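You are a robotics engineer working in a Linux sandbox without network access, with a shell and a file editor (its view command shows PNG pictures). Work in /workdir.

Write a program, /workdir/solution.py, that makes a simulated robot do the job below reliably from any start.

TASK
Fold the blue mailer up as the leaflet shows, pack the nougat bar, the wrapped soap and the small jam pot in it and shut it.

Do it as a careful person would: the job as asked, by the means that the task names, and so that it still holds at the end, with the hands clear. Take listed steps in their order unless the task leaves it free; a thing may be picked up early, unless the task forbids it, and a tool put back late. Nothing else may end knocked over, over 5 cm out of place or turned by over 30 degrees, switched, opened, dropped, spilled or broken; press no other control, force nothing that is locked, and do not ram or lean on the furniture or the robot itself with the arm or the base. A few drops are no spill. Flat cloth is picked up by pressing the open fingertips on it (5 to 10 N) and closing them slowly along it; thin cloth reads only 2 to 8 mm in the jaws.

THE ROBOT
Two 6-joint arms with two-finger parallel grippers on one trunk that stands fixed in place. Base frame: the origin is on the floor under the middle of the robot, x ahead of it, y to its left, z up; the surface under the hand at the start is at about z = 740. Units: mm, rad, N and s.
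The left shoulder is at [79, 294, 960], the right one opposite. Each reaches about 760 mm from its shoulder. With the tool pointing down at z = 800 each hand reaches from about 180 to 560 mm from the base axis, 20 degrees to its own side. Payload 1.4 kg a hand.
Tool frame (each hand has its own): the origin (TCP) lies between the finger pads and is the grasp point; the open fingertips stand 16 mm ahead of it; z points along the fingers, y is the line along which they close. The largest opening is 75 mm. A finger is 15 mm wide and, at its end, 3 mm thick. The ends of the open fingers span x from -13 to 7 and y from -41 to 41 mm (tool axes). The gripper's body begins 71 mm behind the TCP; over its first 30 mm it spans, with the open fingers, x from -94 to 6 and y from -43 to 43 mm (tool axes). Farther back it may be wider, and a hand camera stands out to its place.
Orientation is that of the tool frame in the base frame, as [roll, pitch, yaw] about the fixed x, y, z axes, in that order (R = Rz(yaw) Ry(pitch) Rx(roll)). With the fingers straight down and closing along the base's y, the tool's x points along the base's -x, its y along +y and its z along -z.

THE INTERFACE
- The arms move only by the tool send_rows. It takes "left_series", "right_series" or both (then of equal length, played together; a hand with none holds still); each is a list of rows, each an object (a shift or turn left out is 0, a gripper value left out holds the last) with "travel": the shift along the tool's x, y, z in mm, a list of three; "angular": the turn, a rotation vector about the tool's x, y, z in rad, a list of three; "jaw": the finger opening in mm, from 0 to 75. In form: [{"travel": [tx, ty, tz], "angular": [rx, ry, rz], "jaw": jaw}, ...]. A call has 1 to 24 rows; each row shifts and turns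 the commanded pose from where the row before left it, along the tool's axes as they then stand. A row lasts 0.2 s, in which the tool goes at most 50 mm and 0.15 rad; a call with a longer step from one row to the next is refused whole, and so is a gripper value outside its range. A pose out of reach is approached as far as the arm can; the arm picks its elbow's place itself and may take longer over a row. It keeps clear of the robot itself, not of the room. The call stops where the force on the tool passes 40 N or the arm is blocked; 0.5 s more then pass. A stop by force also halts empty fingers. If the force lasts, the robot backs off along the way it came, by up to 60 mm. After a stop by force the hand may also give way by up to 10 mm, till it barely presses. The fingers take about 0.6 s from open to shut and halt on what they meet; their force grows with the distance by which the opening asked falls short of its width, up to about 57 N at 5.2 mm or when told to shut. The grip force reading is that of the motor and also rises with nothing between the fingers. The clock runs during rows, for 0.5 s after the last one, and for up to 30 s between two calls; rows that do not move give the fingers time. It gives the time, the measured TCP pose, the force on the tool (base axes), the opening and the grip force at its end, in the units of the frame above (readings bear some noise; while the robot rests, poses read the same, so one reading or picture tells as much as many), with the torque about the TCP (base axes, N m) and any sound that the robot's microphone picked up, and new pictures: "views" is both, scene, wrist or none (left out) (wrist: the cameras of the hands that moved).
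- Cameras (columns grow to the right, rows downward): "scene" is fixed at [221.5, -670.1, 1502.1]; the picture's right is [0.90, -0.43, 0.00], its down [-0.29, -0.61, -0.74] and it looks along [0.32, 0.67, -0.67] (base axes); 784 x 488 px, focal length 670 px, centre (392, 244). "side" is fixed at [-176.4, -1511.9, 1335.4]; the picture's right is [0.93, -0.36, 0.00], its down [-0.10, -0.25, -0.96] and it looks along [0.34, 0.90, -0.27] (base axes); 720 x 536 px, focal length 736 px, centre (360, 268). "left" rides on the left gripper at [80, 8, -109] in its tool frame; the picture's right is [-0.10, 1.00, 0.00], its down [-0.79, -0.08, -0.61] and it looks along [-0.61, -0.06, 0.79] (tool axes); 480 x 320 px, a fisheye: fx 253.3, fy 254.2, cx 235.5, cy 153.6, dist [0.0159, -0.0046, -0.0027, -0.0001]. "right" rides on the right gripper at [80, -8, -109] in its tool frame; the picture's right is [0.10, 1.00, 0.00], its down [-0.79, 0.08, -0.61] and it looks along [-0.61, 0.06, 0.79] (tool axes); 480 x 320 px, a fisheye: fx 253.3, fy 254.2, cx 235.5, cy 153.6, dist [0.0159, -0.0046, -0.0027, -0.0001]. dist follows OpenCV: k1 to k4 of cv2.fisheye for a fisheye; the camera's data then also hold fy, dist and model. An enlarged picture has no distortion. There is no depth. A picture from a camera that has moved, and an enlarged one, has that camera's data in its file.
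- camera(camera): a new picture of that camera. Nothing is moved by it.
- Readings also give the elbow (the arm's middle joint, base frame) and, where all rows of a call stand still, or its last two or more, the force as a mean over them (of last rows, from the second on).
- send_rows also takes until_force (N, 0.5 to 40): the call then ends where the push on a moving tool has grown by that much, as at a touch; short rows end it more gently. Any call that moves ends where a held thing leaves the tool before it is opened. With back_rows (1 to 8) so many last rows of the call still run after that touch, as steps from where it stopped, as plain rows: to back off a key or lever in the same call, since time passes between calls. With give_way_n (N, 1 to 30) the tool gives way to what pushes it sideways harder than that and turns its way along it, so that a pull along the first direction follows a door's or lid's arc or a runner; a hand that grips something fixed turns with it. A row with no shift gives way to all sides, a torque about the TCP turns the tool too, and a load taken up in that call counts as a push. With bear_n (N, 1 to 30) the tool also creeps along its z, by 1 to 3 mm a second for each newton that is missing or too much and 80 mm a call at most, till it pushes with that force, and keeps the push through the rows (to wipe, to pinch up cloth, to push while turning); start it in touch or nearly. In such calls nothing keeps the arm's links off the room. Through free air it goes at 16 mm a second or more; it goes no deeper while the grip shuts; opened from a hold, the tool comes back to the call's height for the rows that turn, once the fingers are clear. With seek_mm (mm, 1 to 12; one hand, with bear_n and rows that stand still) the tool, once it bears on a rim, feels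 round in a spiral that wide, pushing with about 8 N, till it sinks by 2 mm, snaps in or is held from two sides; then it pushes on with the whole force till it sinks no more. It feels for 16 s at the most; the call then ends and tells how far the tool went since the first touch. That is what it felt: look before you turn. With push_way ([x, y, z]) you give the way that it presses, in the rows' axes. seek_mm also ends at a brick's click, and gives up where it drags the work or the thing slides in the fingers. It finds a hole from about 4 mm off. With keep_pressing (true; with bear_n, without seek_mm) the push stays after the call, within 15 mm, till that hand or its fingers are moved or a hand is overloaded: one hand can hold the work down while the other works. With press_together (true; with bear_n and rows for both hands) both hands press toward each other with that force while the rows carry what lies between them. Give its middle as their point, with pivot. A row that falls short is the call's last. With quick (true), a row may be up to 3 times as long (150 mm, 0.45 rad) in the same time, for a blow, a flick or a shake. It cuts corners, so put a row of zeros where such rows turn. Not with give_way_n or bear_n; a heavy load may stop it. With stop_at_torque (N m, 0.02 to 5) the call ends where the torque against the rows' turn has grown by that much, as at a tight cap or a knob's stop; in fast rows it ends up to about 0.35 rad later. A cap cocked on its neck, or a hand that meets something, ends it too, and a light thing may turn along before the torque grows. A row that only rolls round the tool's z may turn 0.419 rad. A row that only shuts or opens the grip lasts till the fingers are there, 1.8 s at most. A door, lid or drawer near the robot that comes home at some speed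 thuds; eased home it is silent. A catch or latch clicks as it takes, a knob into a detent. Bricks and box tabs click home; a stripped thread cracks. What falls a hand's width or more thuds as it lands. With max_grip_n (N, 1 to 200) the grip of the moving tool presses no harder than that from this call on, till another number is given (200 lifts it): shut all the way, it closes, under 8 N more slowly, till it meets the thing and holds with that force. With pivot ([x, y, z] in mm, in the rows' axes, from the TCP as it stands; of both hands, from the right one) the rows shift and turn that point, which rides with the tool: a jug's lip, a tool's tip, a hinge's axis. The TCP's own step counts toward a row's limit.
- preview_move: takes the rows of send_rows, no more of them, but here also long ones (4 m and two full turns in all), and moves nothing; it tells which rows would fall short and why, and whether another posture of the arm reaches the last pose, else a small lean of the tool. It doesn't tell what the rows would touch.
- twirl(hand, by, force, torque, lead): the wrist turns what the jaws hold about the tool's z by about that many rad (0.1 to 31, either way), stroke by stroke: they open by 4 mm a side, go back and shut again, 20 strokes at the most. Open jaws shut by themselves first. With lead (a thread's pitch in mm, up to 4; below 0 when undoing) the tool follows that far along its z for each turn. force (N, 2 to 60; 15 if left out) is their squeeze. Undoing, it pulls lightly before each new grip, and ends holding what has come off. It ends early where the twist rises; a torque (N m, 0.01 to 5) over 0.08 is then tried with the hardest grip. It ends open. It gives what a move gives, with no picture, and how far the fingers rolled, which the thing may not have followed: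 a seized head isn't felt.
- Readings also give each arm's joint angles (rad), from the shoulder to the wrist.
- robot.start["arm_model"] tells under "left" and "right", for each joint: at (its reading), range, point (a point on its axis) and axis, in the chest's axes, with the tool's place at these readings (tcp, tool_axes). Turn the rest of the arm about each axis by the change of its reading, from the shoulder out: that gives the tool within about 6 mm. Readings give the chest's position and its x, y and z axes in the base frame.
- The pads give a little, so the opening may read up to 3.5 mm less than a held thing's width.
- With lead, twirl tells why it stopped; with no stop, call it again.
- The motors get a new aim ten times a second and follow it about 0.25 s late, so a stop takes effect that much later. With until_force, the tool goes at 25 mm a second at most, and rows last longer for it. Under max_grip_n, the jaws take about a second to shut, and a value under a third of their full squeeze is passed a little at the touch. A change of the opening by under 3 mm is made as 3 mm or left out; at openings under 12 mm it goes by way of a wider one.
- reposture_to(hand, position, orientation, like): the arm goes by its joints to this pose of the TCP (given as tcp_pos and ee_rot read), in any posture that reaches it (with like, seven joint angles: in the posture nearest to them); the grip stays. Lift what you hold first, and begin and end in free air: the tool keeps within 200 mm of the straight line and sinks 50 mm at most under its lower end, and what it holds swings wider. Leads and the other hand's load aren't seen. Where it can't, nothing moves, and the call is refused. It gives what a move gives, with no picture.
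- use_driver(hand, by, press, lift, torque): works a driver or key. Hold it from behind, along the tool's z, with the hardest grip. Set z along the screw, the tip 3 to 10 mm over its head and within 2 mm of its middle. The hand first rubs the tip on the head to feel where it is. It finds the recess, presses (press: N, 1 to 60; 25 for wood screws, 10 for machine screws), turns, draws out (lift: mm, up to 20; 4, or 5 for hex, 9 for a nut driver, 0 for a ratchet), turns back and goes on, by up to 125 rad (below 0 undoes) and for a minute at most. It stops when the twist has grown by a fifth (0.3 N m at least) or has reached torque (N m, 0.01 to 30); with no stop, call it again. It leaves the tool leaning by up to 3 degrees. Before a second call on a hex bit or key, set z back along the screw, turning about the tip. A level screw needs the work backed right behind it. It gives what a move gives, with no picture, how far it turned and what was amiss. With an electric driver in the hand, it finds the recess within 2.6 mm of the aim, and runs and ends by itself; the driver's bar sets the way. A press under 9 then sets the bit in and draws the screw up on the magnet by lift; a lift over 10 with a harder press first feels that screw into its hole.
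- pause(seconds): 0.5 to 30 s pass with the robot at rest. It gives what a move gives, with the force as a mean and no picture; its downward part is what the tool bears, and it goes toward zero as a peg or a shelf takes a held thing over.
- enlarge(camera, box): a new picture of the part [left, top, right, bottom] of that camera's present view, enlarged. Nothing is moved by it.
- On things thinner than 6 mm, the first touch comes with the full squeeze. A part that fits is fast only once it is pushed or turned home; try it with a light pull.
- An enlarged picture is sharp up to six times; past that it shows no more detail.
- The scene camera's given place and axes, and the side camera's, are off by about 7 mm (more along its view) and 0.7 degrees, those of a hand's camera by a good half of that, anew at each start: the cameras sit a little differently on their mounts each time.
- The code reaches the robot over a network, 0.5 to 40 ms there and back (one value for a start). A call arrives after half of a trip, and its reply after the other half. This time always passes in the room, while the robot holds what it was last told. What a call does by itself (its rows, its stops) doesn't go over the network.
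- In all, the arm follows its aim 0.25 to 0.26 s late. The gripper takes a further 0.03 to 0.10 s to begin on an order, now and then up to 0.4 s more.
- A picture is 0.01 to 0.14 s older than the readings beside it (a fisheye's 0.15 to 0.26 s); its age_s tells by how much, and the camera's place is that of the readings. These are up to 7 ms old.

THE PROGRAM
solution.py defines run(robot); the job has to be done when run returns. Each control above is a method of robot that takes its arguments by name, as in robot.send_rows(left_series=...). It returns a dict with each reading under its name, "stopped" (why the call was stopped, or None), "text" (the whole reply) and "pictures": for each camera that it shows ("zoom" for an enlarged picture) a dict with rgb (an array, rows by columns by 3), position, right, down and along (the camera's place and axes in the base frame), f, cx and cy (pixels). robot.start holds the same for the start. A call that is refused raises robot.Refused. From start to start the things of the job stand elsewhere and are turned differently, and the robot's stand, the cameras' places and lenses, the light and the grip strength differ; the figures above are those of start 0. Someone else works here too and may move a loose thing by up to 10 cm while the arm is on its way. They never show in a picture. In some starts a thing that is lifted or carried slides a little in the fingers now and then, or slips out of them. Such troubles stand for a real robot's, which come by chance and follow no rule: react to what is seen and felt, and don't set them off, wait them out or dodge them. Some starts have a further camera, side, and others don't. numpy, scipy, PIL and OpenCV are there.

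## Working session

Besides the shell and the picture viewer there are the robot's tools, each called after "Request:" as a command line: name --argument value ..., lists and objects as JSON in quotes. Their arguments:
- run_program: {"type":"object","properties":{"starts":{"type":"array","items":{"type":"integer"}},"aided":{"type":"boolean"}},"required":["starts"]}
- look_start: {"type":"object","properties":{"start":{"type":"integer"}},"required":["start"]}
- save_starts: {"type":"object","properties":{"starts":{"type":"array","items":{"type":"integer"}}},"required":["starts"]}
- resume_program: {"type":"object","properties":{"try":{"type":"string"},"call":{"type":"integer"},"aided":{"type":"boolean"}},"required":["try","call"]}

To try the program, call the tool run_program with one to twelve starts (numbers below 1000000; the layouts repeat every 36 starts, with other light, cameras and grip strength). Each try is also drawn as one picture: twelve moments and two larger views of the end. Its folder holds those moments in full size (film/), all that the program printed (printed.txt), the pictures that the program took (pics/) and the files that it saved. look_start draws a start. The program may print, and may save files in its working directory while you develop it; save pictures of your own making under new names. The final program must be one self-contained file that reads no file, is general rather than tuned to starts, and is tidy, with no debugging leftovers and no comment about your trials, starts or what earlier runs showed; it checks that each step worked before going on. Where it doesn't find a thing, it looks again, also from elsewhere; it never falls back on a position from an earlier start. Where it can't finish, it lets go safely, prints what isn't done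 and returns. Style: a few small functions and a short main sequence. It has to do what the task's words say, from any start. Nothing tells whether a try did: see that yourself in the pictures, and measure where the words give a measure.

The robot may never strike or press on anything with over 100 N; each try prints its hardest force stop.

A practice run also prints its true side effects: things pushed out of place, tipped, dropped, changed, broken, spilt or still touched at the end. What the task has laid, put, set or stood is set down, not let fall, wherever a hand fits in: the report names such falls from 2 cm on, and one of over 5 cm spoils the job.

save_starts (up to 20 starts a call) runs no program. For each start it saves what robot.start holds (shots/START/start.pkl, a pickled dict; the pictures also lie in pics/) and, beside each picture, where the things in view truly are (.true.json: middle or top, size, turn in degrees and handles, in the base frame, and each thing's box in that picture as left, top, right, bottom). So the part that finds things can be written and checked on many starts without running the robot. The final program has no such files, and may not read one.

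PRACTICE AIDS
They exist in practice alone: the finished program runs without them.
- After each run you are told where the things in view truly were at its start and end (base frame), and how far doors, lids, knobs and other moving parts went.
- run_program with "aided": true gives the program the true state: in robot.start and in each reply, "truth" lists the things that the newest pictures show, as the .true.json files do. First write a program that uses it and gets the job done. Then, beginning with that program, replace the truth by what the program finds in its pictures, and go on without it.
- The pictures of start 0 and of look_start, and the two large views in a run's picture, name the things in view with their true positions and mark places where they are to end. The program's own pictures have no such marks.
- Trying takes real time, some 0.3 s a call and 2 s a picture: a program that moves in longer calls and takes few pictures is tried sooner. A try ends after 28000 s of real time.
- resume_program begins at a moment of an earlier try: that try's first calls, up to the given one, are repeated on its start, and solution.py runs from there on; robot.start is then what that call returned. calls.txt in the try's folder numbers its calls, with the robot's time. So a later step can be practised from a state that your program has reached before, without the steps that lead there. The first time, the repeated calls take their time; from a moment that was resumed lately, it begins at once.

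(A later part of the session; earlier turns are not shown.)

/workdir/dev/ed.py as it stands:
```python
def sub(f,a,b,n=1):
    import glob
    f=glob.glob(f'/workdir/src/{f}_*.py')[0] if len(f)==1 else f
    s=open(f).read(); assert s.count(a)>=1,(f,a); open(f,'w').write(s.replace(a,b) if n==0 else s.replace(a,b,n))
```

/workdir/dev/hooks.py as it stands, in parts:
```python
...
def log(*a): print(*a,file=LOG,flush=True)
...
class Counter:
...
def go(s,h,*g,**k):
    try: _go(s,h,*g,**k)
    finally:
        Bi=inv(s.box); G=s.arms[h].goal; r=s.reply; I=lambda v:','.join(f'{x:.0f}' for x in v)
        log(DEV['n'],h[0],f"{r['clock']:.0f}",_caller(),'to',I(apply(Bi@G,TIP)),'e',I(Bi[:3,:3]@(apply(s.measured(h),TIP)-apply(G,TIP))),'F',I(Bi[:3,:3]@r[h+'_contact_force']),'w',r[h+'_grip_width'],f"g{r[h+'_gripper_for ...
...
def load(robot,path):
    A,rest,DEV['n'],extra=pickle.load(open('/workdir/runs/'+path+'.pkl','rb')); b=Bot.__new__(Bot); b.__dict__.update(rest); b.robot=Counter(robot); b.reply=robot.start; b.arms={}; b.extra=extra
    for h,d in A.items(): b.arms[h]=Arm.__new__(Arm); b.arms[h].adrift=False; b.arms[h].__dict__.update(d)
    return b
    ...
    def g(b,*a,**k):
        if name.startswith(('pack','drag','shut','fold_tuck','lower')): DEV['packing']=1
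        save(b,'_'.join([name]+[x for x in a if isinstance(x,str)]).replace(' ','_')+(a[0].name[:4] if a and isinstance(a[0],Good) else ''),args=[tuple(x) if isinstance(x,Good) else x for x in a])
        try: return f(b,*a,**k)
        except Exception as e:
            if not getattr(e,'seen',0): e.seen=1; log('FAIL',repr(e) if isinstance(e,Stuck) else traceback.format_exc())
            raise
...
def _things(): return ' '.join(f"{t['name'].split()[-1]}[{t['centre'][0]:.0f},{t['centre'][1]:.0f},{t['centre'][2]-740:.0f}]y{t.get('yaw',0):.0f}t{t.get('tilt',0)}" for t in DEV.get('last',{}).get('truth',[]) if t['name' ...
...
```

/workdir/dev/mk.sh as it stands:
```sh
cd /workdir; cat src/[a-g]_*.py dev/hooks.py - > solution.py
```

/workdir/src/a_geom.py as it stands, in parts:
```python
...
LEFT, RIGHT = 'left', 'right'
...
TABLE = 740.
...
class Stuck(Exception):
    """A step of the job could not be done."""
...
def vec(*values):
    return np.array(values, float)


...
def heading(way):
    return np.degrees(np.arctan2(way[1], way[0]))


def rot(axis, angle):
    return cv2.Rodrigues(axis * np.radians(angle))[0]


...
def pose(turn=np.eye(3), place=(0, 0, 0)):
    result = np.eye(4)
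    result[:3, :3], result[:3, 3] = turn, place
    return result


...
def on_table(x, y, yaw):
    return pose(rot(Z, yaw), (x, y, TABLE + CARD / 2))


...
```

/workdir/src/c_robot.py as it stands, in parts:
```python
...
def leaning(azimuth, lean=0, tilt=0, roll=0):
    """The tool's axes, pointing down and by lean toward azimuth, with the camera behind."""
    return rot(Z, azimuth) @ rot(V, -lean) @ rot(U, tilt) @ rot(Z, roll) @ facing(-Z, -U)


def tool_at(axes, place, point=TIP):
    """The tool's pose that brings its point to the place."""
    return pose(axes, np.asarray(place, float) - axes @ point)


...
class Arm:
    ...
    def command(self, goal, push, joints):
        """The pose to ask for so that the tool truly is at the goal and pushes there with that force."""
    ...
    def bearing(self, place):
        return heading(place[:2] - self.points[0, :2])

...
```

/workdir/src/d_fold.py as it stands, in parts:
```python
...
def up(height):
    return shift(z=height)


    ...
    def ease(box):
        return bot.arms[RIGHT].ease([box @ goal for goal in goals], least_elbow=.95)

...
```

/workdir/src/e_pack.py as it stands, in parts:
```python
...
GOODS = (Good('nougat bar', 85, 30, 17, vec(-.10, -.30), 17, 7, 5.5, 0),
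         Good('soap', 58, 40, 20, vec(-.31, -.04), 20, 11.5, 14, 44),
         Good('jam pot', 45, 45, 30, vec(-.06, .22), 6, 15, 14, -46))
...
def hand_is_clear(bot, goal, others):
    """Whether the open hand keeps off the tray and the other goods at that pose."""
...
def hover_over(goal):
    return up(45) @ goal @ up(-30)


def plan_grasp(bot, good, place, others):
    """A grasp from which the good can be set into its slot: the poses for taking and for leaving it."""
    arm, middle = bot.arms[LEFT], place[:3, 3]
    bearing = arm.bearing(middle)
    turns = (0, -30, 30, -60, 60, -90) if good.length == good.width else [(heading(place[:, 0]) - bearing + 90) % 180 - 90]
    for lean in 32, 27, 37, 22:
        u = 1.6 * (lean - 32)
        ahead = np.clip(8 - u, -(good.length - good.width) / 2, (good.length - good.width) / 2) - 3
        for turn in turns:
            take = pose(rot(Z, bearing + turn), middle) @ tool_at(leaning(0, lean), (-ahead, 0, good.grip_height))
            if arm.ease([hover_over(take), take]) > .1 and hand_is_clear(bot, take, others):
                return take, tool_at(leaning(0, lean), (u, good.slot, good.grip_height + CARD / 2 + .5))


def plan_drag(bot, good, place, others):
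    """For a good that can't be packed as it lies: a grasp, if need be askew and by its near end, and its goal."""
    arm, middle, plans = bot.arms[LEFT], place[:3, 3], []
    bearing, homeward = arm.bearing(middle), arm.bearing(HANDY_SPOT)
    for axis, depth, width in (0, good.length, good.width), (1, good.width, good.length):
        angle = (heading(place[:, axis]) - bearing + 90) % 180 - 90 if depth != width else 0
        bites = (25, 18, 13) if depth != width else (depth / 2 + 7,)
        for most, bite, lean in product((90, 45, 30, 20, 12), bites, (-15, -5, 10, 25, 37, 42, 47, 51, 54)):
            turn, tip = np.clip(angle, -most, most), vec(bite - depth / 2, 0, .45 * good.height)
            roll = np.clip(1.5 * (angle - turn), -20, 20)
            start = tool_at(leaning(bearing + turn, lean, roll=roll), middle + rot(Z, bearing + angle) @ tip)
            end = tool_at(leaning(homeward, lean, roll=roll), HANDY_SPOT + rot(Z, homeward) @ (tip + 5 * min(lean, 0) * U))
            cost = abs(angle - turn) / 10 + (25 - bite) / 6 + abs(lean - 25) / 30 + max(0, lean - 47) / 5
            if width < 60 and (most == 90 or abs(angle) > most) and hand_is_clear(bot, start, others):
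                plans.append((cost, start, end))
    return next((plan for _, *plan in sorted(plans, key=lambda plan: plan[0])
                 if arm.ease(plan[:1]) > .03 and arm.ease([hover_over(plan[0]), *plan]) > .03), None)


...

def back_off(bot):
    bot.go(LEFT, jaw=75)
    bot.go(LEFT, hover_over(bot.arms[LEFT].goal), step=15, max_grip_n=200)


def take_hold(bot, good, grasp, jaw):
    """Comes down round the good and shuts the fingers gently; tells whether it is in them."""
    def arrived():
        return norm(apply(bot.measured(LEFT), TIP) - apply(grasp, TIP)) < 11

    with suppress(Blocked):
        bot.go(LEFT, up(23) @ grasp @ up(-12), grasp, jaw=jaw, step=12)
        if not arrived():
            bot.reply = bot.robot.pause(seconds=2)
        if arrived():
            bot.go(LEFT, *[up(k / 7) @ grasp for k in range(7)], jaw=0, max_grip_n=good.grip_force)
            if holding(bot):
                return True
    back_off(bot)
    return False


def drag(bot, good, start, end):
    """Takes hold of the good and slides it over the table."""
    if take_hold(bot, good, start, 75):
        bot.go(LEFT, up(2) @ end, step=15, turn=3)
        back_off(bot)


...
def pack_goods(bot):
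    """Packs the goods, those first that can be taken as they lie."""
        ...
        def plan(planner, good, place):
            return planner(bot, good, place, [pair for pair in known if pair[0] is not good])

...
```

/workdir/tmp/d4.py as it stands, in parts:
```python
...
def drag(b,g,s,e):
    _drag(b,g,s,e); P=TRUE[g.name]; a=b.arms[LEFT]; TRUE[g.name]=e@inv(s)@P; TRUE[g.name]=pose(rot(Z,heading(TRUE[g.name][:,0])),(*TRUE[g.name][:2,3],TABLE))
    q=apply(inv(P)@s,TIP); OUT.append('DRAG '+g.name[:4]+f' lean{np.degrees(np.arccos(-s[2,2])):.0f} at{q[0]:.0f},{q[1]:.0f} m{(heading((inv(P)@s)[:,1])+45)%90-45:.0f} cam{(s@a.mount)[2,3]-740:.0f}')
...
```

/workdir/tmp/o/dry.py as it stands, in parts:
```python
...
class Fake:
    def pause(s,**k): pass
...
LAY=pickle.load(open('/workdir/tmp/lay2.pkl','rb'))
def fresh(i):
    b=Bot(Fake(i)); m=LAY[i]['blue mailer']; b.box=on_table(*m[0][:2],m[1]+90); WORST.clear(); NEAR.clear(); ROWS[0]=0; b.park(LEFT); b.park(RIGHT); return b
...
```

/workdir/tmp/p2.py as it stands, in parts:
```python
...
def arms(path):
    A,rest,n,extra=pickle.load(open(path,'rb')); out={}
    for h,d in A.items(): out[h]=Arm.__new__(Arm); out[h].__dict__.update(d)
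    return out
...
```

```bash
cd /workdir; cat tmp/d4.py; cat dev/ed.py
```

```text
exec(open('/workdir/dev/dry.py').read())
import time
N={'nougat bar':'nougat bar','soap':'wrapped soap','jam pot':'small jam pot'}
Bot.photograph=lambda s,h:None
_drag,_pack=drag,pack
def drag(b,g,s,e):
    _drag(b,g,s,e); P=TRUE[g.name]; a=b.arms[LEFT]; TRUE[g.name]=e@inv(s)@P; TRUE[g.name]=pose(rot(Z,heading(TRUE[g.name][:,0])),(*TRUE[g.name][:2,3],TABLE))
    q=apply(inv(P)@s,TIP); OUT.append('DRAG '+g.name[:4]+f' lean{np.degrees(np.arccos(-s[2,2])):.0f} at{q[0]:.0f},{q[1]:.0f} m{(heading((inv(P)@s)[:,1])+45)%90-45:.0f} cam{(s@a.mount)[2,3]-740:.0f}')
def pack(b,g,t,l): OUT.append(g.name[:4]+f' {np.degrees(np.arccos(-t[2,2])):.0f}'); return _pack(b,g,t,l)
see_again=lambda b,g,p:TRUE[g.name]
def find_good(sight,g,m): return (.7 if len(m)==9 else .5),TRUE[g.name]
for i in map(int,sys.argv[1:] or range(36)):
    t=time.time(); b=fresh(i); b.box=on_table(395,-185,-40); b.folds={'front':89,'back':89,**{f'{h} {n}':90 for h in SIDE for n in('front ear','back ear','outer','top','inner')}}
    b.move(LEFT,astride(1,150)); b.move(LEFT,astride(1,24)); WORST.clear(); NEAR.clear(); release_side(b,LEFT,(-20,120,130))
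    TRUE={g.name:pose(rot(Z,LAY[i][N[g.name]][1]),(*LAY[i][N[g.name]][0][:2],TABLE)) for g in GOODS}; OUT=[]
    try: pack_goods(b)
    except Stuck as e: OUT=OUT[:5]+[str(e)]
    if len(OUT)!=3 or bad(.03) or near(3) or 'not' in OUT[-1]: print(i,OUT,[(k[0],k[1],float(v[0]),v[1]) for k,v in bad(.03)],[(k[1],*v) for k,v in near(3)],round(time.time()-t))
def sub(f,a,b,n=1):
    import glob
    f=glob.glob(f'/workdir/src/{f}_*.py')[0] if len(f)==1 else f
    s=open(f).read(); assert s.count(a)>=1,(f,a); open(f,'w').write(s.replace(a,b) if n==0 else s.replace(a,b,n))
```

```bash
cd /workdir; python3 - <<'E'
s=open('tmp/d4.py').read()
s=s.replace("def drag(b,g,s,e):","def elb(b,g):\n    a=b.arms[LEFT]; return a.command(g,np.zeros(3),vec(-np.radians(a.bearing(g[:3,3])),1,1.2,.5,1.57,0))[1][2]\ndef drag(b,g,s,e):")
s=s.replace(" cam{(s@a.mount)[2,3]-740:.0f}')"," cam{(s@a.mount)[2,3]-740:.0f} E{elb(b,s):.2f}')")
s=s.replace("f' {np.degrees(np.arccos(-t[2,2])):.0f}')","f' {np.degrees(np.arccos(-t[2,2])):.0f}'+(f' E{elb(b,t):.2f}' if elb(b,t)<.75 else ''))")
s=s.replace("if len(OUT)!=3 or","if len(OUT)!=3 or 'E0' in str(OUT) or")
open('tmp/d4.py','w').write(s)
E
(python3 tmp/d4.py $(seq 0 17) > tmp/o1.txt &  python3 tmp/d4.py $(seq 18 35) > tmp/o2.txt; wait); cat tmp/o1.txt tmp/o2.txt | cut -c1-250
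```

```text
1 ['jam  32', 'soap 32', 'noug 32 E0.62'] [] [] 1
6 ['jam  32', 'soap 32', 'DRAG noug lean37 at-17,-0 m0 cam59 E0.73', 'noug 32'] [] [] 2
8 ['noug 32', 'jam  37 E0.70', 'DRAG soap lean47 at4,0 m-0 cam36 E0.71', 'soap 32'] [] [] 4
9 ['jam  32', 'noug 32', 'DRAG soap lean15 at-4,-0 m0 cam151 E2.43', 'soap 32'] [] [] 2
10 ['jam  32', 'soap 32', 'DRAG noug lean54 at24,-0 m29 cam22 E0.46', 'noug 32'] [] [] 8
11 ['noug 32', 'jam  32', 'DRAG soap lean47 at-0,-5 m-0 cam35 E0.73', 'soap 32'] [] [] 3
12 ['jam  32', 'soap 32', 'DRAG noug lean42 at18,-0 m0 cam47 E0.64', 'noug 32'] [] [] 2
17 ['jam  32', 'noug 32', 'DRAG soap lean51 at-0,-5 m-0 cam24 E0.53', 'soap 32'] [] [] 3
23 ['jam  32', 'DRAG noug lean42 at-18,0 m0 cam47 E0.70', 'noug 32', 'DRAG soap lean25 at0,-5 m-0 cam89 E0.86', 'soap 32'] [] [] 3
24 ['jam  32', 'DRAG soap lean25 at0,-5 m0 cam89 E1.17', 'soap 32', 'DRAG noug lean54 at18,0 m12 cam22 E0.65', 'noug 32'] [] [] 6
26 ['soap 32', 'jam  32', 'DRAG noug lean37 at18,0 m0 cam59 E0.76', 'noug 32'] [] [] 2
28 ['jam  32', 'noug 32', 'DRAG soap lean47 at-4,0 m7 cam41 E0.47', 'soap 32'] [] [] 6
29 ['soap 32', 'jam  32', 'DRAG noug lean47 at17,0 m0 cam35 E0.56', 'noug 32'] [] [] 3
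33 ['jam  32', 'noug 32', 'DRAG soap lean37 at0,-5 m-0 cam60 E1.08', 'soap 32'] [] [] 2
34 ['jam  32', 'DRAG noug lean25 at18,0 m0 cam87 E2.06', 'noug 32', 'DRAG soap lean37 at4,0 m0 cam60 E0.58', 'soap 32'] [('take_hold', 149, 0.01, 'body')] [] 3
35 ['soap 32', 'jam  32', 'DRAG noug lean54 at-17,-0 m19 cam21 E0.57', 'noug 32'] [] [] 6
```

```bash
cd /workdir; python3 - <<'E'
exec(open('dev/ed.py').read())
sub('e','''    return next((plan for _, *plan in sorted(plans, key=lambda plan: plan[0])
                 if arm.ease(plan[:1]) > .03 and arm.ease([hover_over(plan[0]), *plan]) > .03), None)
''','''    least, best = np.inf, None
    for cost, *plan in sorted(plans, key=lambda plan: plan[0]):
        if cost < least and (ease := arm.ease(plan[:1])) > .03:
            cost += 6 * max(0, .25 - ease)
            if cost < least and arm.ease([hover_over(plan[0]), *plan]) > .03:
                least, best = cost, plan
    return best
''')
sub('e',"if arm.ease([hover_over(take), take]) > .1 and","if arm.ease([hover_over(take), take], least_elbow=.5) > .1 and")
sub('e','''def back_off(bot):
    bot.go(LEFT, jaw=75)
    bot.go(LEFT, hover_over(bot.arms[LEFT].goal), step=15, max_grip_n=200)
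''','''def back_off(bot):
    """Opens the fingers and draws them out. At full stretch friction can read as a force that stops the arm."""
    above = hover_over(bot.arms[LEFT].goal)
    for _ in range(3):
        with suppress(Blocked):
            bot.go(LEFT, jaw=75)
            return bot.go(LEFT, above, step=15, max_grip_n=200)
    raise Stuck('the left hand could not back off')
''')
sub('e','''            bot.reply = bot.robot.pause(seconds=2)
        if arrived():
''','''            bot.go(LEFT, *[grasp] * 8)
    with suppress(Blocked):
        if arrived():
''')
sub('e','''        bot.go(LEFT, up(2) @ end, step=15, turn=3)
        back_off(bot)''','''        with suppress(Blocked):
            bot.go(LEFT, up(2) @ end, step=15, turn=3)
        back_off(bot)''')
E
(python3 tmp/d4.py $(seq 0 17) > tmp/o1.txt &  python3 tmp/d4.py $(seq 18 35) > tmp/o2.txt; wait); cat tmp/o1.txt tmp/o2.txt | cut -c1-250
```

```text
1 ['jam  32', 'soap 32', 'noug 37 E0.74'] [] [] 1
6 ['jam  32', 'soap 32', 'DRAG noug lean37 at-17,-0 m0 cam59 E0.73', 'noug 32'] [] [] 2
8 ['noug 32', 'jam  37 E0.70', 'DRAG soap lean47 at4,0 m-0 cam36 E0.71', 'soap 32'] [] [] 3
9 ['jam  32', 'noug 32', 'DRAG soap lean15 at-4,-0 m0 cam151 E2.43', 'soap 32'] [] [] 3
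10 ['jam  32', 'soap 37', 'DRAG noug lean54 at24,-0 m29 cam22 E0.46', 'noug 32'] [] [(192, 2, 'left top'), (193, 2, 'left top')] 7
11 ['noug 32', 'jam  32', 'DRAG soap lean47 at-0,-5 m-0 cam35 E0.73', 'soap 32'] [] [] 2
12 ['jam  32', 'soap 32', 'DRAG noug lean42 at18,-0 m0 cam47 E0.64', 'noug 32'] [] [] 2
17 ['jam  32', 'noug 32', 'DRAG soap lean54 at-0,-5 m-0 cam17 E0.72', 'soap 32'] [] [] 3
23 ['jam  32', 'DRAG noug lean42 at-18,0 m0 cam47 E0.70', 'noug 32', 'DRAG soap lean25 at0,-5 m-0 cam89 E0.86', 'soap 32'] [] [] 3
24 ['jam  32', 'DRAG soap lean25 at0,-5 m0 cam89 E1.17', 'soap 32', 'DRAG noug lean54 at18,0 m12 cam22 E0.65', 'noug 32'] [] [] 6
26 ['soap 32', 'jam  32', 'DRAG noug lean37 at18,0 m0 cam59 E0.76', 'noug 32'] [] [] 2
28 ['jam  32', 'noug 32', 'DRAG soap lean51 at-4,0 m0 cam30 E0.68', 'soap 32'] [] [] 6
29 ['soap 32', 'jam  32', 'DRAG noug lean51 at17,0 m-0 cam23 E0.65', 'noug 32'] [] [] 3
33 ['jam  32', 'noug 32', 'DRAG soap lean37 at0,-5 m-0 cam60 E1.08', 'soap 32'] [] [] 2
34 ['jam  32', 'DRAG noug lean10 at18,0 m0 cam117 E1.81', 'noug 32', 'DRAG soap lean42 at4,-0 m0 cam48 E0.78', 'soap 32'] [] [] 3
35 ['soap 32', 'jam  32', 'DRAG noug lean54 at-17,-0 m19 cam21 E0.57', 'noug 32'] [] [] 6
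```

```bash
cd /workdir; sed -i 's/cost += 6 \* max/cost += 4 * max/' src/e_pack.py; cat dev/dry.py | head -70; for i in 1 2; do python3 tmp/d4.py 10 17 29 | cut -c1-200; done
```

```text
import pickle,sys,glob
for f in sorted(glob.glob('/workdir/src/[a-g]_*.py')): exec(open(f).read())
np.set_printoptions(precision=1,suppress=True,linewidth=200)
class Fake:
    def pause(s,**k): pass
    def __init__(s,i): s.start=pickle.load(open(f'/workdir/shots/{i}/start.pkl','rb'))
GRID=np.array([(u,v,0.) for u in np.arange(-117,283,7) for v in np.arange(-221,222,7)]); _o=[];_p=[]
for i,(n,(*_,o)) in enumerate(PANELS.items()): m=inside(o,GRID); _p+=list(GRID[m])+[(*c,0) for c in o]; _o+=[i]*(m.sum()+len(o))
_o=np.array(_o);_p=np.array(_p); OWN=[list(PANELS)[i] for i in _o]
def cloud(f): return on_panels(f,_o,_p)
def boxd(P,lo,hi): return norm(np.maximum(0,np.maximum(vec(*lo)-P,P-vec(*hi))),axis=1)
def hand_dist(P):
    cyl=np.hypot(np.maximum(0,np.hypot(P[:,0]+44,P[:,1])-32),np.maximum(0,np.maximum(-250-P[:,2],P[:,2]+85)))
    return np.min([boxd(P,(-100,-45,-85),(10,45,-52)),cyl,boxd(P,(0,-20,-128),(100,20,-98))],0)
NEAR={}
def near(lim=12): return [(k,v) for k,v in NEAR.items() if v[0]<lim]
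WORST={}; ROWS=[0]
def send(self,hand,ticks,options,again=2):
    arm=self.arms[hand]; q=getattr(arm,'fq',arm.rest); f=sys._getframe(2); f=f.f_back if f.f_code.co_name=='move' else f; key=(f.f_code.co_name,f.f_lineno,hand[0])
    for T,w in ticks:
        q,e=arm.inverse(T,q); m=abs(q[:,None]-arm.limits).min(1); room=trunk_room(T)
        WORST[key]=min(WORST.get(key,(9,)),(round(m.min()-e/50,2),f'q{m.argmin()+1}'),(round(room/150,2),'body'))
        G=arm.true_tool(q); P=apply(inv(G)@self.box,cloud(self.folds)); d=hand_dist(P)
        k=d.argmin(); NEAR[key]=min(NEAR.get(key,(999,)),(round(d[k]),OWN[k]))
    arm.fq=q; arm.sent=T; self.reply={**self.reply,hand+'_joint angles':np.insert(q,2,0)}; ROWS[0]+=len(ticks)*.2+.7; self.clicks+=1
class Any(float):
    __lt__=__gt__=lambda a,b:True
Bot.send=send; Bot.opening=lambda s,h:Any(68); Bot.measured=lambda s,h:s.arms[h].goal
Bot.photograph=lambda s,h:None; find_blank=lambda *a:None
def look(s,h,loose={},**k):
    for n in loose: s.folds.setdefault(n,0)
    return True
Bot.look=look
LAY=pickle.load(open('/workdir/tmp/lay2.pkl','rb'))
def fresh(i):
    b=Bot(Fake(i)); m=LAY[i]['blue mailer']; b.box=on_table(*m[0][:2],m[1]+90); WORST.clear(); NEAR.clear(); ROWS[0]=0; b.park(LEFT); b.park(RIGHT); return b
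def bad(lim=.12): return [(k,v) for k,v in WORST.items() if v[0]<lim]
10 ['jam  32', 'soap 37', 'DRAG noug lean54 at24,-0 m29 cam22 E0.46', 'noug 32'] [] [(192, 2, 'left top'), (193, 2, 'left top')] 7
17 ['jam  32', 'noug 32', 'DRAG soap lean51 at-0,-5 m-0 cam24 E0.53', 'soap 32'] [] [] 3
29 ['soap 32', 'jam  32', 'DRAG noug lean51 at17,0 m-0 cam23 E0.65', 'noug 32'] [] [] 3
10 ['jam  32', 'soap 37', 'DRAG noug lean54 at24,-0 m29 cam22 E0.46', 'noug 32'] [] [(192, 2, 'left top'), (193, 2, 'left top')] 8
17 ['jam  32', 'noug 32', 'DRAG soap lean51 at-0,-5 m-0 cam24 E0.53', 'soap 32'] [] [] 3
29 ['soap 32', 'jam  32', 'DRAG noug lean51 at17,0 m-0 cam23 E0.65', 'noug 32'] [] [] 3
```

```bash
cd /workdir; cat > tmp/p2.py <<'E'
exec(open('/workdir/dev/dry.py').read())
np.set_printoptions(precision=2)
b=fresh(10); b.box=on_table(395,-185,-40); arm=b.arms[LEFT]; good=GOODS[1]
place=pose(rot(Z,LAY[10]['wrapped soap'][1]),(*LAY[10]['wrapped soap'][0][:2],TABLE)); middle=place[:3,3]; bearing=arm.bearing(middle); print(middle)
turn=(heading(place[:, 0]) - bearing + 90) % 180 - 90
for lean in 32,27,37,22:
    u = 1.6 * (lean - 32)
    ahead = np.clip(8 - u, -(good.length - good.width) / 2, (good.length - good.width) / 2) - 3
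    take = pose(rot(Z, bearing + turn), middle) @ tool_at(leaning(0, lean), (-ahead, 0, good.grip_height))
    for g in hover_over(take),take:
        print(lean,turn,arm.command(g,np.zeros(3),vec(-np.radians(bearing),1,1.2,.5,1.57,0))[1])
E
python3 tmp/p2.py
```

```text
[497.  14. 740.]
32 -80.7907589809978 [ 0.42  1.16  0.6   1.37  1.01 -1.57]
32 -80.7907589809978 [ 0.45  1.2   0.8   1.11  1.01 -1.53]
27 -80.7907589809978 [ 0.46  1.16  0.59  1.37  1.1  -1.53]
27 -80.7907589809978 [ 0.48  1.2   0.8   1.11  1.1  -1.5 ]
37 -80.7907589809978 [ 0.4   1.17  0.61  1.36  0.92 -1.59]
37 -80.7907589809978 [ 0.44  1.21  0.81  1.1   0.92 -1.54]
22 -80.7907589809978 [ 0.49  1.16  0.56  1.38  1.19 -1.49]
22 -80.7907589809978 [ 0.51  1.2   0.78  1.12  1.19 -1.47]
```

```bash
cd /workdir; python3 - <<'E'
exec(open('dev/ed.py').read())
sub('e',"            if arm.ease([hover_over(take), take], least_elbow=.5) > .1 and hand_is_clear(bot, take, others):","""            ease = min(arm.ease([hover_over(take)]), arm.ease([take], least_elbow=.5))
            if ease > .1 and hand_is_clear(bot, take, others):""")
E
(python3 tmp/d4.py $(seq 0 17) > tmp/o1.txt &  python3 tmp/d4.py $(seq 18 35) > tmp/o2.txt; wait); cat tmp/o1.txt tmp/o2.txt | cut -c1-250
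sh dev/mk.sh <<'E'
def run(robot):
    bot=load(robot,'086_start227/dragsoap'); DEV['packing']=1
    global GOODS
    GOODS=GOODS[1:2]
    pack_goods(bot); log('END',_things())
E
```

```text
1 ['jam  32', 'soap 32', 'noug 32 E0.62'] [] [] 1
6 ['jam  32', 'soap 32', 'DRAG noug lean37 at-17,-0 m0 cam59 E0.73', 'noug 32'] [] [] 2
8 ['noug 32', 'jam  37 E0.70', 'DRAG soap lean47 at4,0 m-0 cam36 E0.71', 'soap 32'] [] [] 4
9 ['jam  32', 'noug 32', 'DRAG soap lean15 at-4,-0 m0 cam151 E2.43', 'soap 32'] [] [] 3
10 ['jam  32', 'soap 32', 'DRAG noug lean54 at24,-0 m29 cam22 E0.46', 'noug 32'] [] [] 8
11 ['noug 32', 'jam  32', 'DRAG soap lean47 at-0,-5 m-0 cam35 E0.73', 'soap 32'] [] [] 3
12 ['jam  32', 'soap 32', 'DRAG noug lean42 at18,-0 m0 cam47 E0.64', 'noug 32'] [] [] 2
17 ['jam  32', 'noug 32', 'DRAG soap lean51 at-0,-5 m-0 cam24 E0.53', 'soap 32'] [] [] 3
23 ['jam  32', 'DRAG noug lean42 at-18,0 m0 cam47 E0.70', 'noug 32', 'DRAG soap lean25 at0,-5 m-0 cam89 E0.86', 'soap 32'] [] [] 3
24 ['jam  32', 'DRAG soap lean25 at0,-5 m0 cam89 E1.17', 'soap 32', 'DRAG noug lean54 at18,0 m12 cam22 E0.65', 'noug 32'] [] [] 6
26 ['soap 32', 'jam  32', 'DRAG noug lean37 at18,0 m0 cam59 E0.76', 'noug 32'] [] [] 2
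28 ['jam  32', 'noug 32', 'DRAG soap lean51 at-4,0 m0 cam30 E0.68', 'soap 32'] [] [] 6
29 ['soap 32', 'jam  32', 'DRAG noug lean51 at17,0 m-0 cam23 E0.65', 'noug 32'] [] [] 3
33 ['jam  32', 'noug 32', 'DRAG soap lean37 at0,-5 m-0 cam60 E1.08', 'soap 32'] [] [] 2
34 ['jam  32', 'DRAG noug lean10 at18,0 m0 cam117 E1.81', 'noug 32', 'DRAG soap lean42 at4,-0 m0 cam48 E0.78', 'soap 32'] [] [] 3
35 ['soap 32', 'jam  32', 'DRAG noug lean54 at-17,-0 m19 cam21 E0.57', 'noug 32'] [] [] 7
```

Request:
resume_program --try "086_start227" --call 276 --aided true

```text
start 227: the program ran to its end; ended at 487 s after 38 calls; force stops 0; side effects: none; picture: runs/089_start227/film.png
truly, at the start (base frame, mm): blue mailer middle [442.0, -174.0, 741.0], turned -101.0 degrees; nougat bar middle [494.0, 120.0, 748.0], turned 67.0 degrees; blue mailer inside top [446.0, -175.0, 743.0], turned -101.0 degrees; wrapped soap middle [675.0, 66.0, 750.0], turned 96.0 degrees; small jam pot middle [560.0, 26.0, 755.0], turned -177.0 degrees; blue mailer front wall middle [357.0, -158.0, 741.0], turned to 0.0 degrees (shut 90.0, open 0.0); blue mailer right front ear middle [336.0, -272.0, 741.0], turned to -0.0 degrees (shut 90.0, open 0.0); blue mailer right outer wall middle [419.0, -296.0, 741.0], turned to -0.0 degrees (shut 90.0, open 0.0); blue mailer right wall top middle [413.0, -330.0, 741.0], turned to 0.0 degrees (shut 90.0, open 0.0); blue mailer right inner wall middle [406.0, -362.0, 741.0], turned to 0.0 degrees (shut 90.0, open 0.0); blue mailer back wall middle [528.0, -191.0, 741.0], turned to -0.0 degrees (shut 90.0, open 0.0); blue mailer left front ear middle [379.0, -46.0, 741.0], turned to -0.0 degrees (shut 90.0, open 0.0); blue mailer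 right back ear middle [505.0, -303.0, 741.0], turned to 0.0 degrees (shut 90.0, open 0.0); blue mailer left outer wall middle [465.0, -53.0, 741.0], turned to -0.0 degrees (shut 90.0, open 0.0); blue mailer left inner wall middle [477.0, 13.0, 741.0], turned to 0.0 degrees (shut 90.0, open 0.0); blue mailer left wall top middle [471.0, -19.0, 741.0], turned to 0.0 degrees (shut 90.0, open 0.0)
truly, at the end (base frame, mm): blue mailer middle [400.0, -183.0, 741.0], turned -131.0 degrees; nougat bar middle [405.0, -187.0, 751.0], turned 140.0 degrees; blue mailer inside top [403.0, -186.0, 743.0], turned -131.0 degrees; wrapped soap middle [434.0, -152.0, 753.0], turned 140.0 degrees; small jam pot middle [372.0, -216.0, 758.0], turned 172.0 degrees; blue mailer left lid wing middle [513.0, -142.0, 858.0], turned to 0.0 degrees (shut 90.0, open 0.0); blue mailer left wall top middle [459.0, -115.0, 803.0], turned to 82.4 degrees (shut 90.0, open 0.0); blue mailer left front ear middle [435.0, -94.0, 771.0], turned to 89.5 degrees (shut 90.0, open 0.0); blue mailer left outer wall middle [461.0, -112.0, 772.0], turned to 89.6 degrees (shut 90.0, open 0.0); blue mailer left inner wall middle [457.0, -118.0, 773.0], turned to 96.8 degrees (shut 90.0, open 0.0); blue mailer left back ear middle [483.0, -136.0, 771.0], turned to 89.5 degrees (shut 90.0, open 0.0); blue mailer right lid wing middle [376.0, -300.0, 858.0], turned to 0.3 degrees (shut 90.0, open 0.0); blue mailer lid middle [444.0, -221.0, 857.0], turned to -0.1 degrees (shut 90.0, open 0.0); blue mailer tuck flap middle [445.0, -222.0, 939.0], turned to 0.4 degrees (shut 90.0, open 0.0); blue mailer front wall middle [357.0, -146.0, 772.0], turned to 89.2 degrees (shut 90.0, open 0.0); blue mailer right wall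 top middle [342.0, -252.0, 803.0], turned to 80.9 degrees (shut 90.0, open 0.0)
truly, parts that move: blue mailer front wall turns from 90 (shut) to 0 (open) degrees: 0 at the start, 0 to 89.2 on the way, 89.2 at the end; blue mailer right front ear turns from 90 (shut) to 0 (open) degrees: -0 at the start, -0 to -0 on the way, -0 at the end; blue mailer right outer wall turns from 90 (shut) to 0 (open) degrees: -0 at the start, -0 to 89.6 on the way, 89.6 at the end; blue mailer right wall top turns from 90 (shut) to 0 (open) degrees: 0 at the start, 0 to 80.9 on the way, 80.9 at the end; blue mailer right inner wall turns from 90 (shut) to 0 (open) degrees: 0 at the start, 0 to 98.3 on the way, 98.3 at the end; blue mailer back wall turns from 90 (shut) to 0 (open) degrees: -0 at the start, -0 to 89.1 on the way, 89.1 at the end; blue mailer left front ear turns from 90 (shut) to 0 (open) degrees: -0 at the start, -0 to 89.5 on the way, 89.5 at the end; blue mailer right back ear turns from 90 (shut) to 0 (open) degrees: 0 at the start, 0 to 0 on the way, 0 at the end
```

```bash
cd /workdir; cut -c1-260 runs/089_start227/log.txt | sed 's/bar\[.*soap/soap/; s/pot\[.*//'
```

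```text
SAVED pack_goods at call 276
277 l 427 survey_goods to -341,214,196 e -1,-1,0 F 0,0,-0 w 74.5 g0 | rwt=81 riw=98 bw=89 fw=89 lwt=82 liw=97 [399,-185,0] y-40 t0
  GOOD soap 0.27 (array([665.,  67.]), 102) | soap[675,66,10]y96t0 
280 l 431 survey_goods to -243,299,196 e -1,2,0 F 5,1,1 w 74.5 g0 | rwt=81 riw=98 bw=89 fw=89 lwt=82 [399,-185,0] y-40 t0
  GOOD soap 0.33 (array([790., 340.]), 23) | soap[675,66,10]y96t0 
283 l 435 survey_goods to -103,274,197 e 1,1,-0 F -11,-2,-3 w 74.5 g0 | rwt=81 riw=98 lwt=82 liw=97 [399,-185,0] y-40 t0
  GOOD soap 0.62 (array([666.,  69.]), 98) | soap[675,66,10]y96t0 
286 l 439 pack_goods to 35,361,74 e 2,1,-1 F -12,-3,0 w 74.5 g0 | soap[675,66,10]y96t0 
  GOOD soap 0.44 (array([663.,  70.]), 92) | soap[675,66,10]y96t0 
SAVED dragsoap at call 288
289 l 442 take_hold to 46,375,7 e 1,1,-1 F 8,1,-2 w 74.5 g0 | soap[675,66,10]y96t0 
290 l 445 take_hold to 46,375,8 e -1,1,-1 F -6,-1,-0 w 58.3 g10 | soap[675,66,10]y96t0 
291 l 450 drag to -136,181,8 e 3,2,1 F 4,1,-1 w 58.3 g10 | soap[418,44,11]y56t1 
292 l 450 back_off to -136,181,8 e -1,2,-1 F -1,0,-2 w 75.0 g0 | soap[417,44,10]y56t0 
293 l 452 back_off to -156,180,75 e -0,-0,-0 F 4,0,-3 w 75.0 g0 | soap[417,44,10]y56t0 
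294 l 454 survey_goods to -341,214,196 e -1,-0,-0 F -0,-0,-2 w 75.0 g0 | rwt=81 riw=98 bw=89 fw=89 lwt=82 liw=97 [399,-185,0] y-40 t0
  GOOD soap 0.21 (array([407.,  47.]), 52) | soap[417,44,10]y56t0 
297 l 458 survey_goods to -243,299,196 e 2,0,1 F -6,-3,-2 w 75.0 g0 | rwt=81 riw=98 bw=89 fw=89 lwt=82 [399,-185,0] y-40 t0
  GOOD soap 0.75 (array([406.,  49.]), 55) | soap[417,44,10]y56t0 
300 l 463 pack_goods to -141,209,79 e 1,2,-1 F -6,-1,-0 w 75.0 g0 | soap[417,44,10]y56t0 
  GOOD soap 0.74 (array([404.,  47.]), 56) | soap[417,44,10]y56t0 
SAVED packsoap at call 302
303 l 466 take_hold to -139,190,9 e 1,0,-1 F -2,0,1 w 61.9 g0 | soap[417,44,10]y56t0 
304 l 469 take_hold to -139,190,9 e -1,-0,-1 F 5,1,-1 w 39.4 g8 | soap[416,45,10]y57t0 
305 l 471 pack to -140,195,45 e -1,0,-3 F 2,1,-2 w 39.4 g9 | soap[418,49,44]y57t0 
306 l 474 pack to -30,175,49 e -3,0,-0 F -7,1,1 w 39.4 g9 | soap[494,-34,51]y140t0 
307 l 475 pack to -30,175,93 e -1,1,-2 F -2,0,-3 w 39.4 g9 | soap[494,-34,91]y140t1 
  LOOK 1 l pack n=190/301 d [ 0.  0.  0. -0. -1. -0.] box 388,-184,-40.6 l=4.8(-0.1) | 399,-185,0] y-40 t0
310 l 478 pack to -8,44,93 e -0,2,-1 F -10,3,-0 w 39.4 g9 | soap[426,-149,92]y140t0 
311 l 481 pack to -0,44,21 e -2,1,-1 F -5,2,1 w 39.4 g8 | soap[433,-152,21]y141t1 
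312 l 482 pack to -0,44,13 e -1,0,0 F -4,1,0 w 39.4 g9 | soap[433,-153,14]y141t1 
313 l 484 pack to -0,44,23 e -1,-1,-2 F -4,2,-0 w 46.5 g0 | soap[434,-152,13]y140t0 
314 l 487 pack to -30,175,133 e 1,-1,-2 F 0,1,-1 w 46.5 g0 | soap[434,-152,13]y140t0 
END soap[434,-152,13]y140t0 
```

```bash
cd /workdir; sh dev/mk.sh <<'E'
run=whole
E
```

```text
(no output)
```

Request:
run_program --starts '[266,267,268,269,270,271,274,278,281,282,284,285]' --aided true

```text
start 266: the program ran to its end; ended at 558 s after 361 calls; force stops 0; side effects: none; picture: runs/090_start266/film.png
truly, at the start (base frame, mm): blue mailer middle [340.0, -13.0, 741.0], turned -85.0 degrees; nougat bar middle [656.0, 179.0, 748.0], turned 156.0 degrees; blue mailer inside top [344.0, -12.0, 743.0], turned -85.0 degrees; wrapped soap middle [426.0, 208.0, 750.0], turned -96.0 degrees; small jam pot middle [552.0, 200.0, 755.0], turned -74.0 degrees; blue mailer front wall middle [253.0, -20.0, 741.0], turned to 0.0 degrees (shut 90.0, open 0.0); blue mailer right front ear middle [264.0, -134.0, 741.0], turned to -0.0 degrees (shut 90.0, open 0.0); blue mailer right outer wall middle [350.0, -136.0, 741.0], turned to -0.0 degrees (shut 90.0, open 0.0); blue mailer right wall top middle [352.0, -170.0, 741.0], turned to 0.0 degrees (shut 90.0, open 0.0); blue mailer left inner wall middle [324.0, 178.0, 741.0], turned to 0.0 degrees (shut 90.0, open 0.0); blue mailer left wall top middle [327.0, 145.0, 741.0], turned to 0.0 degrees (shut 90.0, open 0.0); blue mailer left front ear middle [245.0, 95.0, 741.0], turned to -0.0 degrees (shut 90.0, open 0.0); blue mailer right inner wall middle [355.0, -203.0, 741.0], turned to 0.0 degrees (shut 90.0, open 0.0);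 blue mailer back wall middle [427.0, -6.0, 741.0], turned to -0.0 degrees (shut 90.0, open 0.0); blue mailer left outer wall middle [330.0, 111.0, 741.0], turned to -0.0 degrees (shut 90.0, open 0.0); blue mailer right back ear middle [434.0, -120.0, 741.0], turned to 0.0 degrees (shut 90.0, open 0.0)
truly, at the end (base frame, mm): blue mailer middle [395.0, -86.0, 741.0], turned -90.0 degrees; nougat bar middle [399.0, -83.0, 751.0], turned 179.0 degrees; small jam pot middle [391.0, -132.0, 758.0], turned -65.0 degrees; blue mailer right wall top middle [396.0, -176.0, 803.0], turned to 81.7 degrees (shut 90.0, open 0.0); blue mailer right lid wing middle [393.0, -167.0, 791.0], turned to 91.8 degrees (shut 90.0, open 0.0); blue mailer right outer wall middle [396.0, -180.0, 772.0], turned to 89.6 degrees (shut 90.0, open 0.0); blue mailer right inner wall middle [396.0, -172.0, 773.0], turned to 97.6 degrees (shut 90.0, open 0.0); blue mailer tuck flap middle [343.0, -86.0, 797.0], turned to 99.0 degrees (shut 90.0, open 0.0); blue mailer lid middle [397.0, -86.0, 813.0], turned to 78.0 degrees (shut 90.0, open 0.0); blue mailer front wall middle [339.0, -86.0, 772.0], turned to 89.3 degrees (shut 90.0, open 0.0); blue mailer back wall middle [452.0, -86.0, 772.0], turned to 90.6 degrees (shut 90.0, open 0.0); blue mailer left lid wing middle [392.0, -9.0, 792.0], turned to 103.4 degrees (shut 90.0, open 0.0); blue mailer left wall top middle [395.0, 4.0, 803.0], turned to 81.2 degrees (shut 90.0, open 0.0); blue mailer left outer wall middle [395.0, 7.0, 772.0], turned to 89.6 degrees (shut 90.0, open 0.0)
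truly, parts that move: blue mailer front wall turns from 90 (shut) to 0 (open) degrees: 0 at the start, 0 to 137.7 on the way, 89.3 at the end; blue mailer right front ear turns from 90 (shut) to 0 (open) degrees: -0 at the start, -2.3 to 172 on the way, 89.5 at the end; blue mailer right outer wall turns from 90 (shut) to 0 (open) degrees: -0 at the start, -1.3 to 90.4 on the way, 89.6 at the end; blue mailer right wall top turns from 90 (shut) to 0 (open) degrees: 0 at the start, 0 to 97.9 on the way, 81.7 at the end; blue mailer left inner wall turns from 90 (shut) to 0 (open) degrees: 0 at the start, 0 to 123.7 on the way, 98.1 at the end; blue mailer left wall top turns from 90 (shut) to 0 (open) degrees: 0 at the start, 0 to 81.3 on the way, 81.2 at the end; blue mailer left front ear turns from 90 (shut) to 0 (open) degrees: -0 at the start, -2.2 to 166.6 on the way, 89.5 at the end; blue mailer right inner wall turns from 90 (shut) to 0 (open) degrees: 0 at the start, 0 to 109.2 on the way, 97.6 at the end
The mailer is folded, packed and shut.

start 267: the program ran to its end; ended at 525 s after 330 calls; force stops 0; side effects: none; picture: runs/090_start267/film.png
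truly, at the start (base frame, mm): blue mailer middle [395.0, -182.0, 741.0], turned -105.0 degrees; nougat bar middle [430.0, 151.0, 748.0], turned -146.0 degrees; blue mailer inside top [399.0, -183.0, 743.0], turned -105.0 degrees; wrapped soap middle [596.0, 156.0, 750.0], turned 19.0 degrees; small jam pot middle [519.0, 116.0, 755.0], turned -74.0 degrees; blue mailer front wall middle [312.0, -159.0, 741.0], turned to 0.0 degrees (shut 90.0, open 0.0); blue mailer right front ear middle [282.0, -270.0, 741.0], turned to -0.0 degrees (shut 90.0, open 0.0); blue mailer right outer wall middle [363.0, -301.0, 741.0], turned to -0.0 degrees (shut 90.0, open 0.0); blue mailer right wall top middle [354.0, -334.0, 741.0], turned to 0.0 degrees (shut 90.0, open 0.0); blue mailer back wall middle [479.0, -204.0, 741.0], turned to -0.0 degrees (shut 90.0, open 0.0); blue mailer left front ear middle [343.0, -48.0, 741.0], turned to -0.0 degrees (shut 90.0, open 0.0); blue mailer left outer wall middle [428.0, -62.0, 741.0], turned to -0.0 degrees (shut 90.0, open 0.0); blue mailer right back ear middle [448.0, -315.0, 741.0], turned to 0.0 degrees (shut 90.0, open 0.0); blue mailer right inner wall middle [345.0, -366.0, 741.0], turned to 0.0 degrees (shut 90.0, open 0.0); blue mailer left wall top middle [437.0, -29.0, 741.0], turned to 0.0 degrees (shut 90.0, open 0.0); blue mailer left back ear middle [508.0, -93.0, 741.0], turned to 0.0 degrees (shut 90.0, open 0.0)
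truly, at the end (base frame, mm): blue mailer middle [383.0, -95.0, 741.0], turned -90.0 degrees; blue mailer right wall top middle [383.0, -185.0, 803.0], turned to 81.1 degrees (shut 90.0, open 0.0); blue mailer right front ear middle [351.0, -185.0, 771.0], turned to 89.5 degrees (shut 90.0, open 0.0); blue mailer right outer wall middle [383.0, -188.0, 772.0], turned to 89.6 degrees (shut 90.0, open 0.0); blue mailer right inner wall middle [383.0, -181.0, 774.0], turned to 98.2 degrees (shut 90.0, open 0.0); blue mailer right lid wing middle [383.0, -176.0, 778.0], turned to 92.8 degrees (shut 90.0, open 0.0); blue mailer lid middle [383.0, -95.0, 800.0], turned to 91.2 degrees (shut 90.0, open 0.0); blue mailer front wall middle [326.0, -95.0, 772.0], turned to 89.1 degrees (shut 90.0, open 0.0); blue mailer tuck flap middle [329.0, -95.0, 771.0], turned to 88.4 degrees (shut 90.0, open 0.0); blue mailer back wall middle [438.0, -95.0, 772.0], turned to 91.3 degrees (shut 90.0, open 0.0); blue mailer left wall top middle [382.0, -5.0, 803.0], turned to 80.2 degrees (shut 90.0, open 0.0); blue mailer left lid wing middle [383.0, -18.0, 778.0], turned to 103.3 degrees (shut 90.0, open 0.0); blue mailer left outer wall middle [382.0, -1.0, 772.0], turned to 89.6 degrees (shut 90.0, open 0.0); blue mailer left inner wall middle [382.0, -8.0, 774.0], turned to 99.0 degrees (shut 90.0, open 0.0)
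truly, parts that move: blue mailer front wall turns from 90 (shut) to 0 (open) degrees: 0 at the start, 0 to 137.8 on the way, 89.1 at the end; blue mailer right front ear turns from 90 (shut) to 0 (open) degrees: -0 at the start, -2.6 to 172 on the way, 89.5 at the end; blue mailer right outer wall turns from 90 (shut) to 0 (open) degrees: -0 at the start, -1.3 to 90.4 on the way, 89.6 at the end; blue mailer right wall top turns from 90 (shut) to 0 (open) degrees: 0 at the start, 0 to 98.8 on the way, 81.1 at the end; blue mailer back wall turns from 90 (shut) to 0 (open) degrees: -0 at the start, -0.8 to 92.2 on the way, 91.3 at the end; blue mailer left front ear turns from 90 (shut) to 0 (open) degrees: -0 at the start, -2.5 to 166.4 on the way, 89.5 at the end; blue mailer left outer wall turns from 90 (shut) to 0 (open) degrees: -0 at the start, -5.3 to 90.5 on the way, 89.6 at the end; blue mailer right back ear turns from 90 (shut) to 0 (open) degrees: 0 at the start, -1.3 to 172 on the way, 89.5 at the end
The mailer is folded, packed and shut.

start 268: the program ran to its end; ended at 496 s after 319 calls; force stops 0; side effects: none; picture: runs/090_start268/film.png
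truly, at the start (base frame, mm): blue mailer middle [425.0, -99.0, 741.0], turned -119.0 degrees; nougat bar middle [448.0, 190.0, 748.0], turned 6.0 degrees; blue mailer inside top [428.0, -101.0, 743.0], turned -119.0 degrees; wrapped soap middle [566.0, 181.0, 750.0], turned -170.0 degrees; small jam pot middle [300.0, 142.0, 755.0], turned -18.0 degrees; blue mailer front wall middle [349.0, -57.0, 741.0], turned to 0.0 degrees (shut 90.0, open 0.0); blue mailer right front ear middle [294.0, -158.0, 741.0], turned to -0.0 degrees (shut 90.0, open 0.0); blue mailer right outer wall middle [364.0, -208.0, 741.0], turned to -0.0 degrees (shut 90.0, open 0.0); blue mailer left front ear middle [406.0, 43.0, 741.0], turned to -0.0 degrees (shut 90.0, open 0.0); blue mailer right wall top middle [348.0, -237.0, 741.0], turned to 0.0 degrees (shut 90.0, open 0.0); blue mailer right inner wall middle [332.0, -266.0, 741.0], turned to 0.0 degrees (shut 90.0, open 0.0); blue mailer left outer wall middle [485.0, 9.0, 741.0], turned to -0.0 degrees (shut 90.0, open 0.0); blue mailer right back ear middle [444.0, -241.0, 741.0], turned to 0.0 degrees (shut 90.0, open 0.0); blue mailer back wall middle [501.0, -141.0, 741.0], turned to -0.0 degrees (shut 90.0, open 0.0); blue mailer left wall top middle [501.0, 39.0, 741.0], turned to 0.0 degrees (shut 90.0, open 0.0); blue mailer left inner wall middle [518.0, 68.0, 741.0], turned to 0.0 degrees (shut 90.0, open 0.0)
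truly, at the end (base frame, mm): blue mailer middle [400.0, -88.0, 741.0], turned -89.0 degrees; blue mailer right wall top middle [401.0, -178.0, 803.0], turned to 81.7 degrees (shut 90.0, open 0.0); blue mailer right outer wall middle [401.0, -182.0, 772.0], turned to 89.6 degrees (shut 90.0, open 0.0); blue mailer right inner wall middle [401.0, -174.0, 773.0], turned to 97.5 degrees (shut 90.0, open 0.0); blue mailer right lid wing middle [400.0, -169.0, 780.0], turned to 92.3 degrees (shut 90.0, open 0.0); blue mailer lid middle [400.0, -88.0, 802.0], turned to 89.2 degrees (shut 90.0, open 0.0); blue mailer tuck flap middle [346.0, -89.0, 774.0], turned to 90.4 degrees (shut 90.0, open 0.0); blue mailer front wall middle [343.0, -89.0, 772.0], turned to 89.1 degrees (shut 90.0, open 0.0); blue mailer back wall middle [455.0, -87.0, 772.0], turned to 91.3 degrees (shut 90.0, open 0.0); blue mailer left wall top middle [399.0, 2.0, 803.0], turned to 80.1 degrees (shut 90.0, open 0.0); blue mailer left outer wall middle [399.0, 5.0, 772.0], turned to 89.6 degrees (shut 90.0, open 0.0); blue mailer left lid wing middle [399.0, -11.0, 780.0], turned to 103.3 degrees (shut 90.0, open 0.0); blue mailer left inner wall middle [399.0, -2.0, 774.0], turned to 99.1 degrees (shut 90.0, open 0.0)
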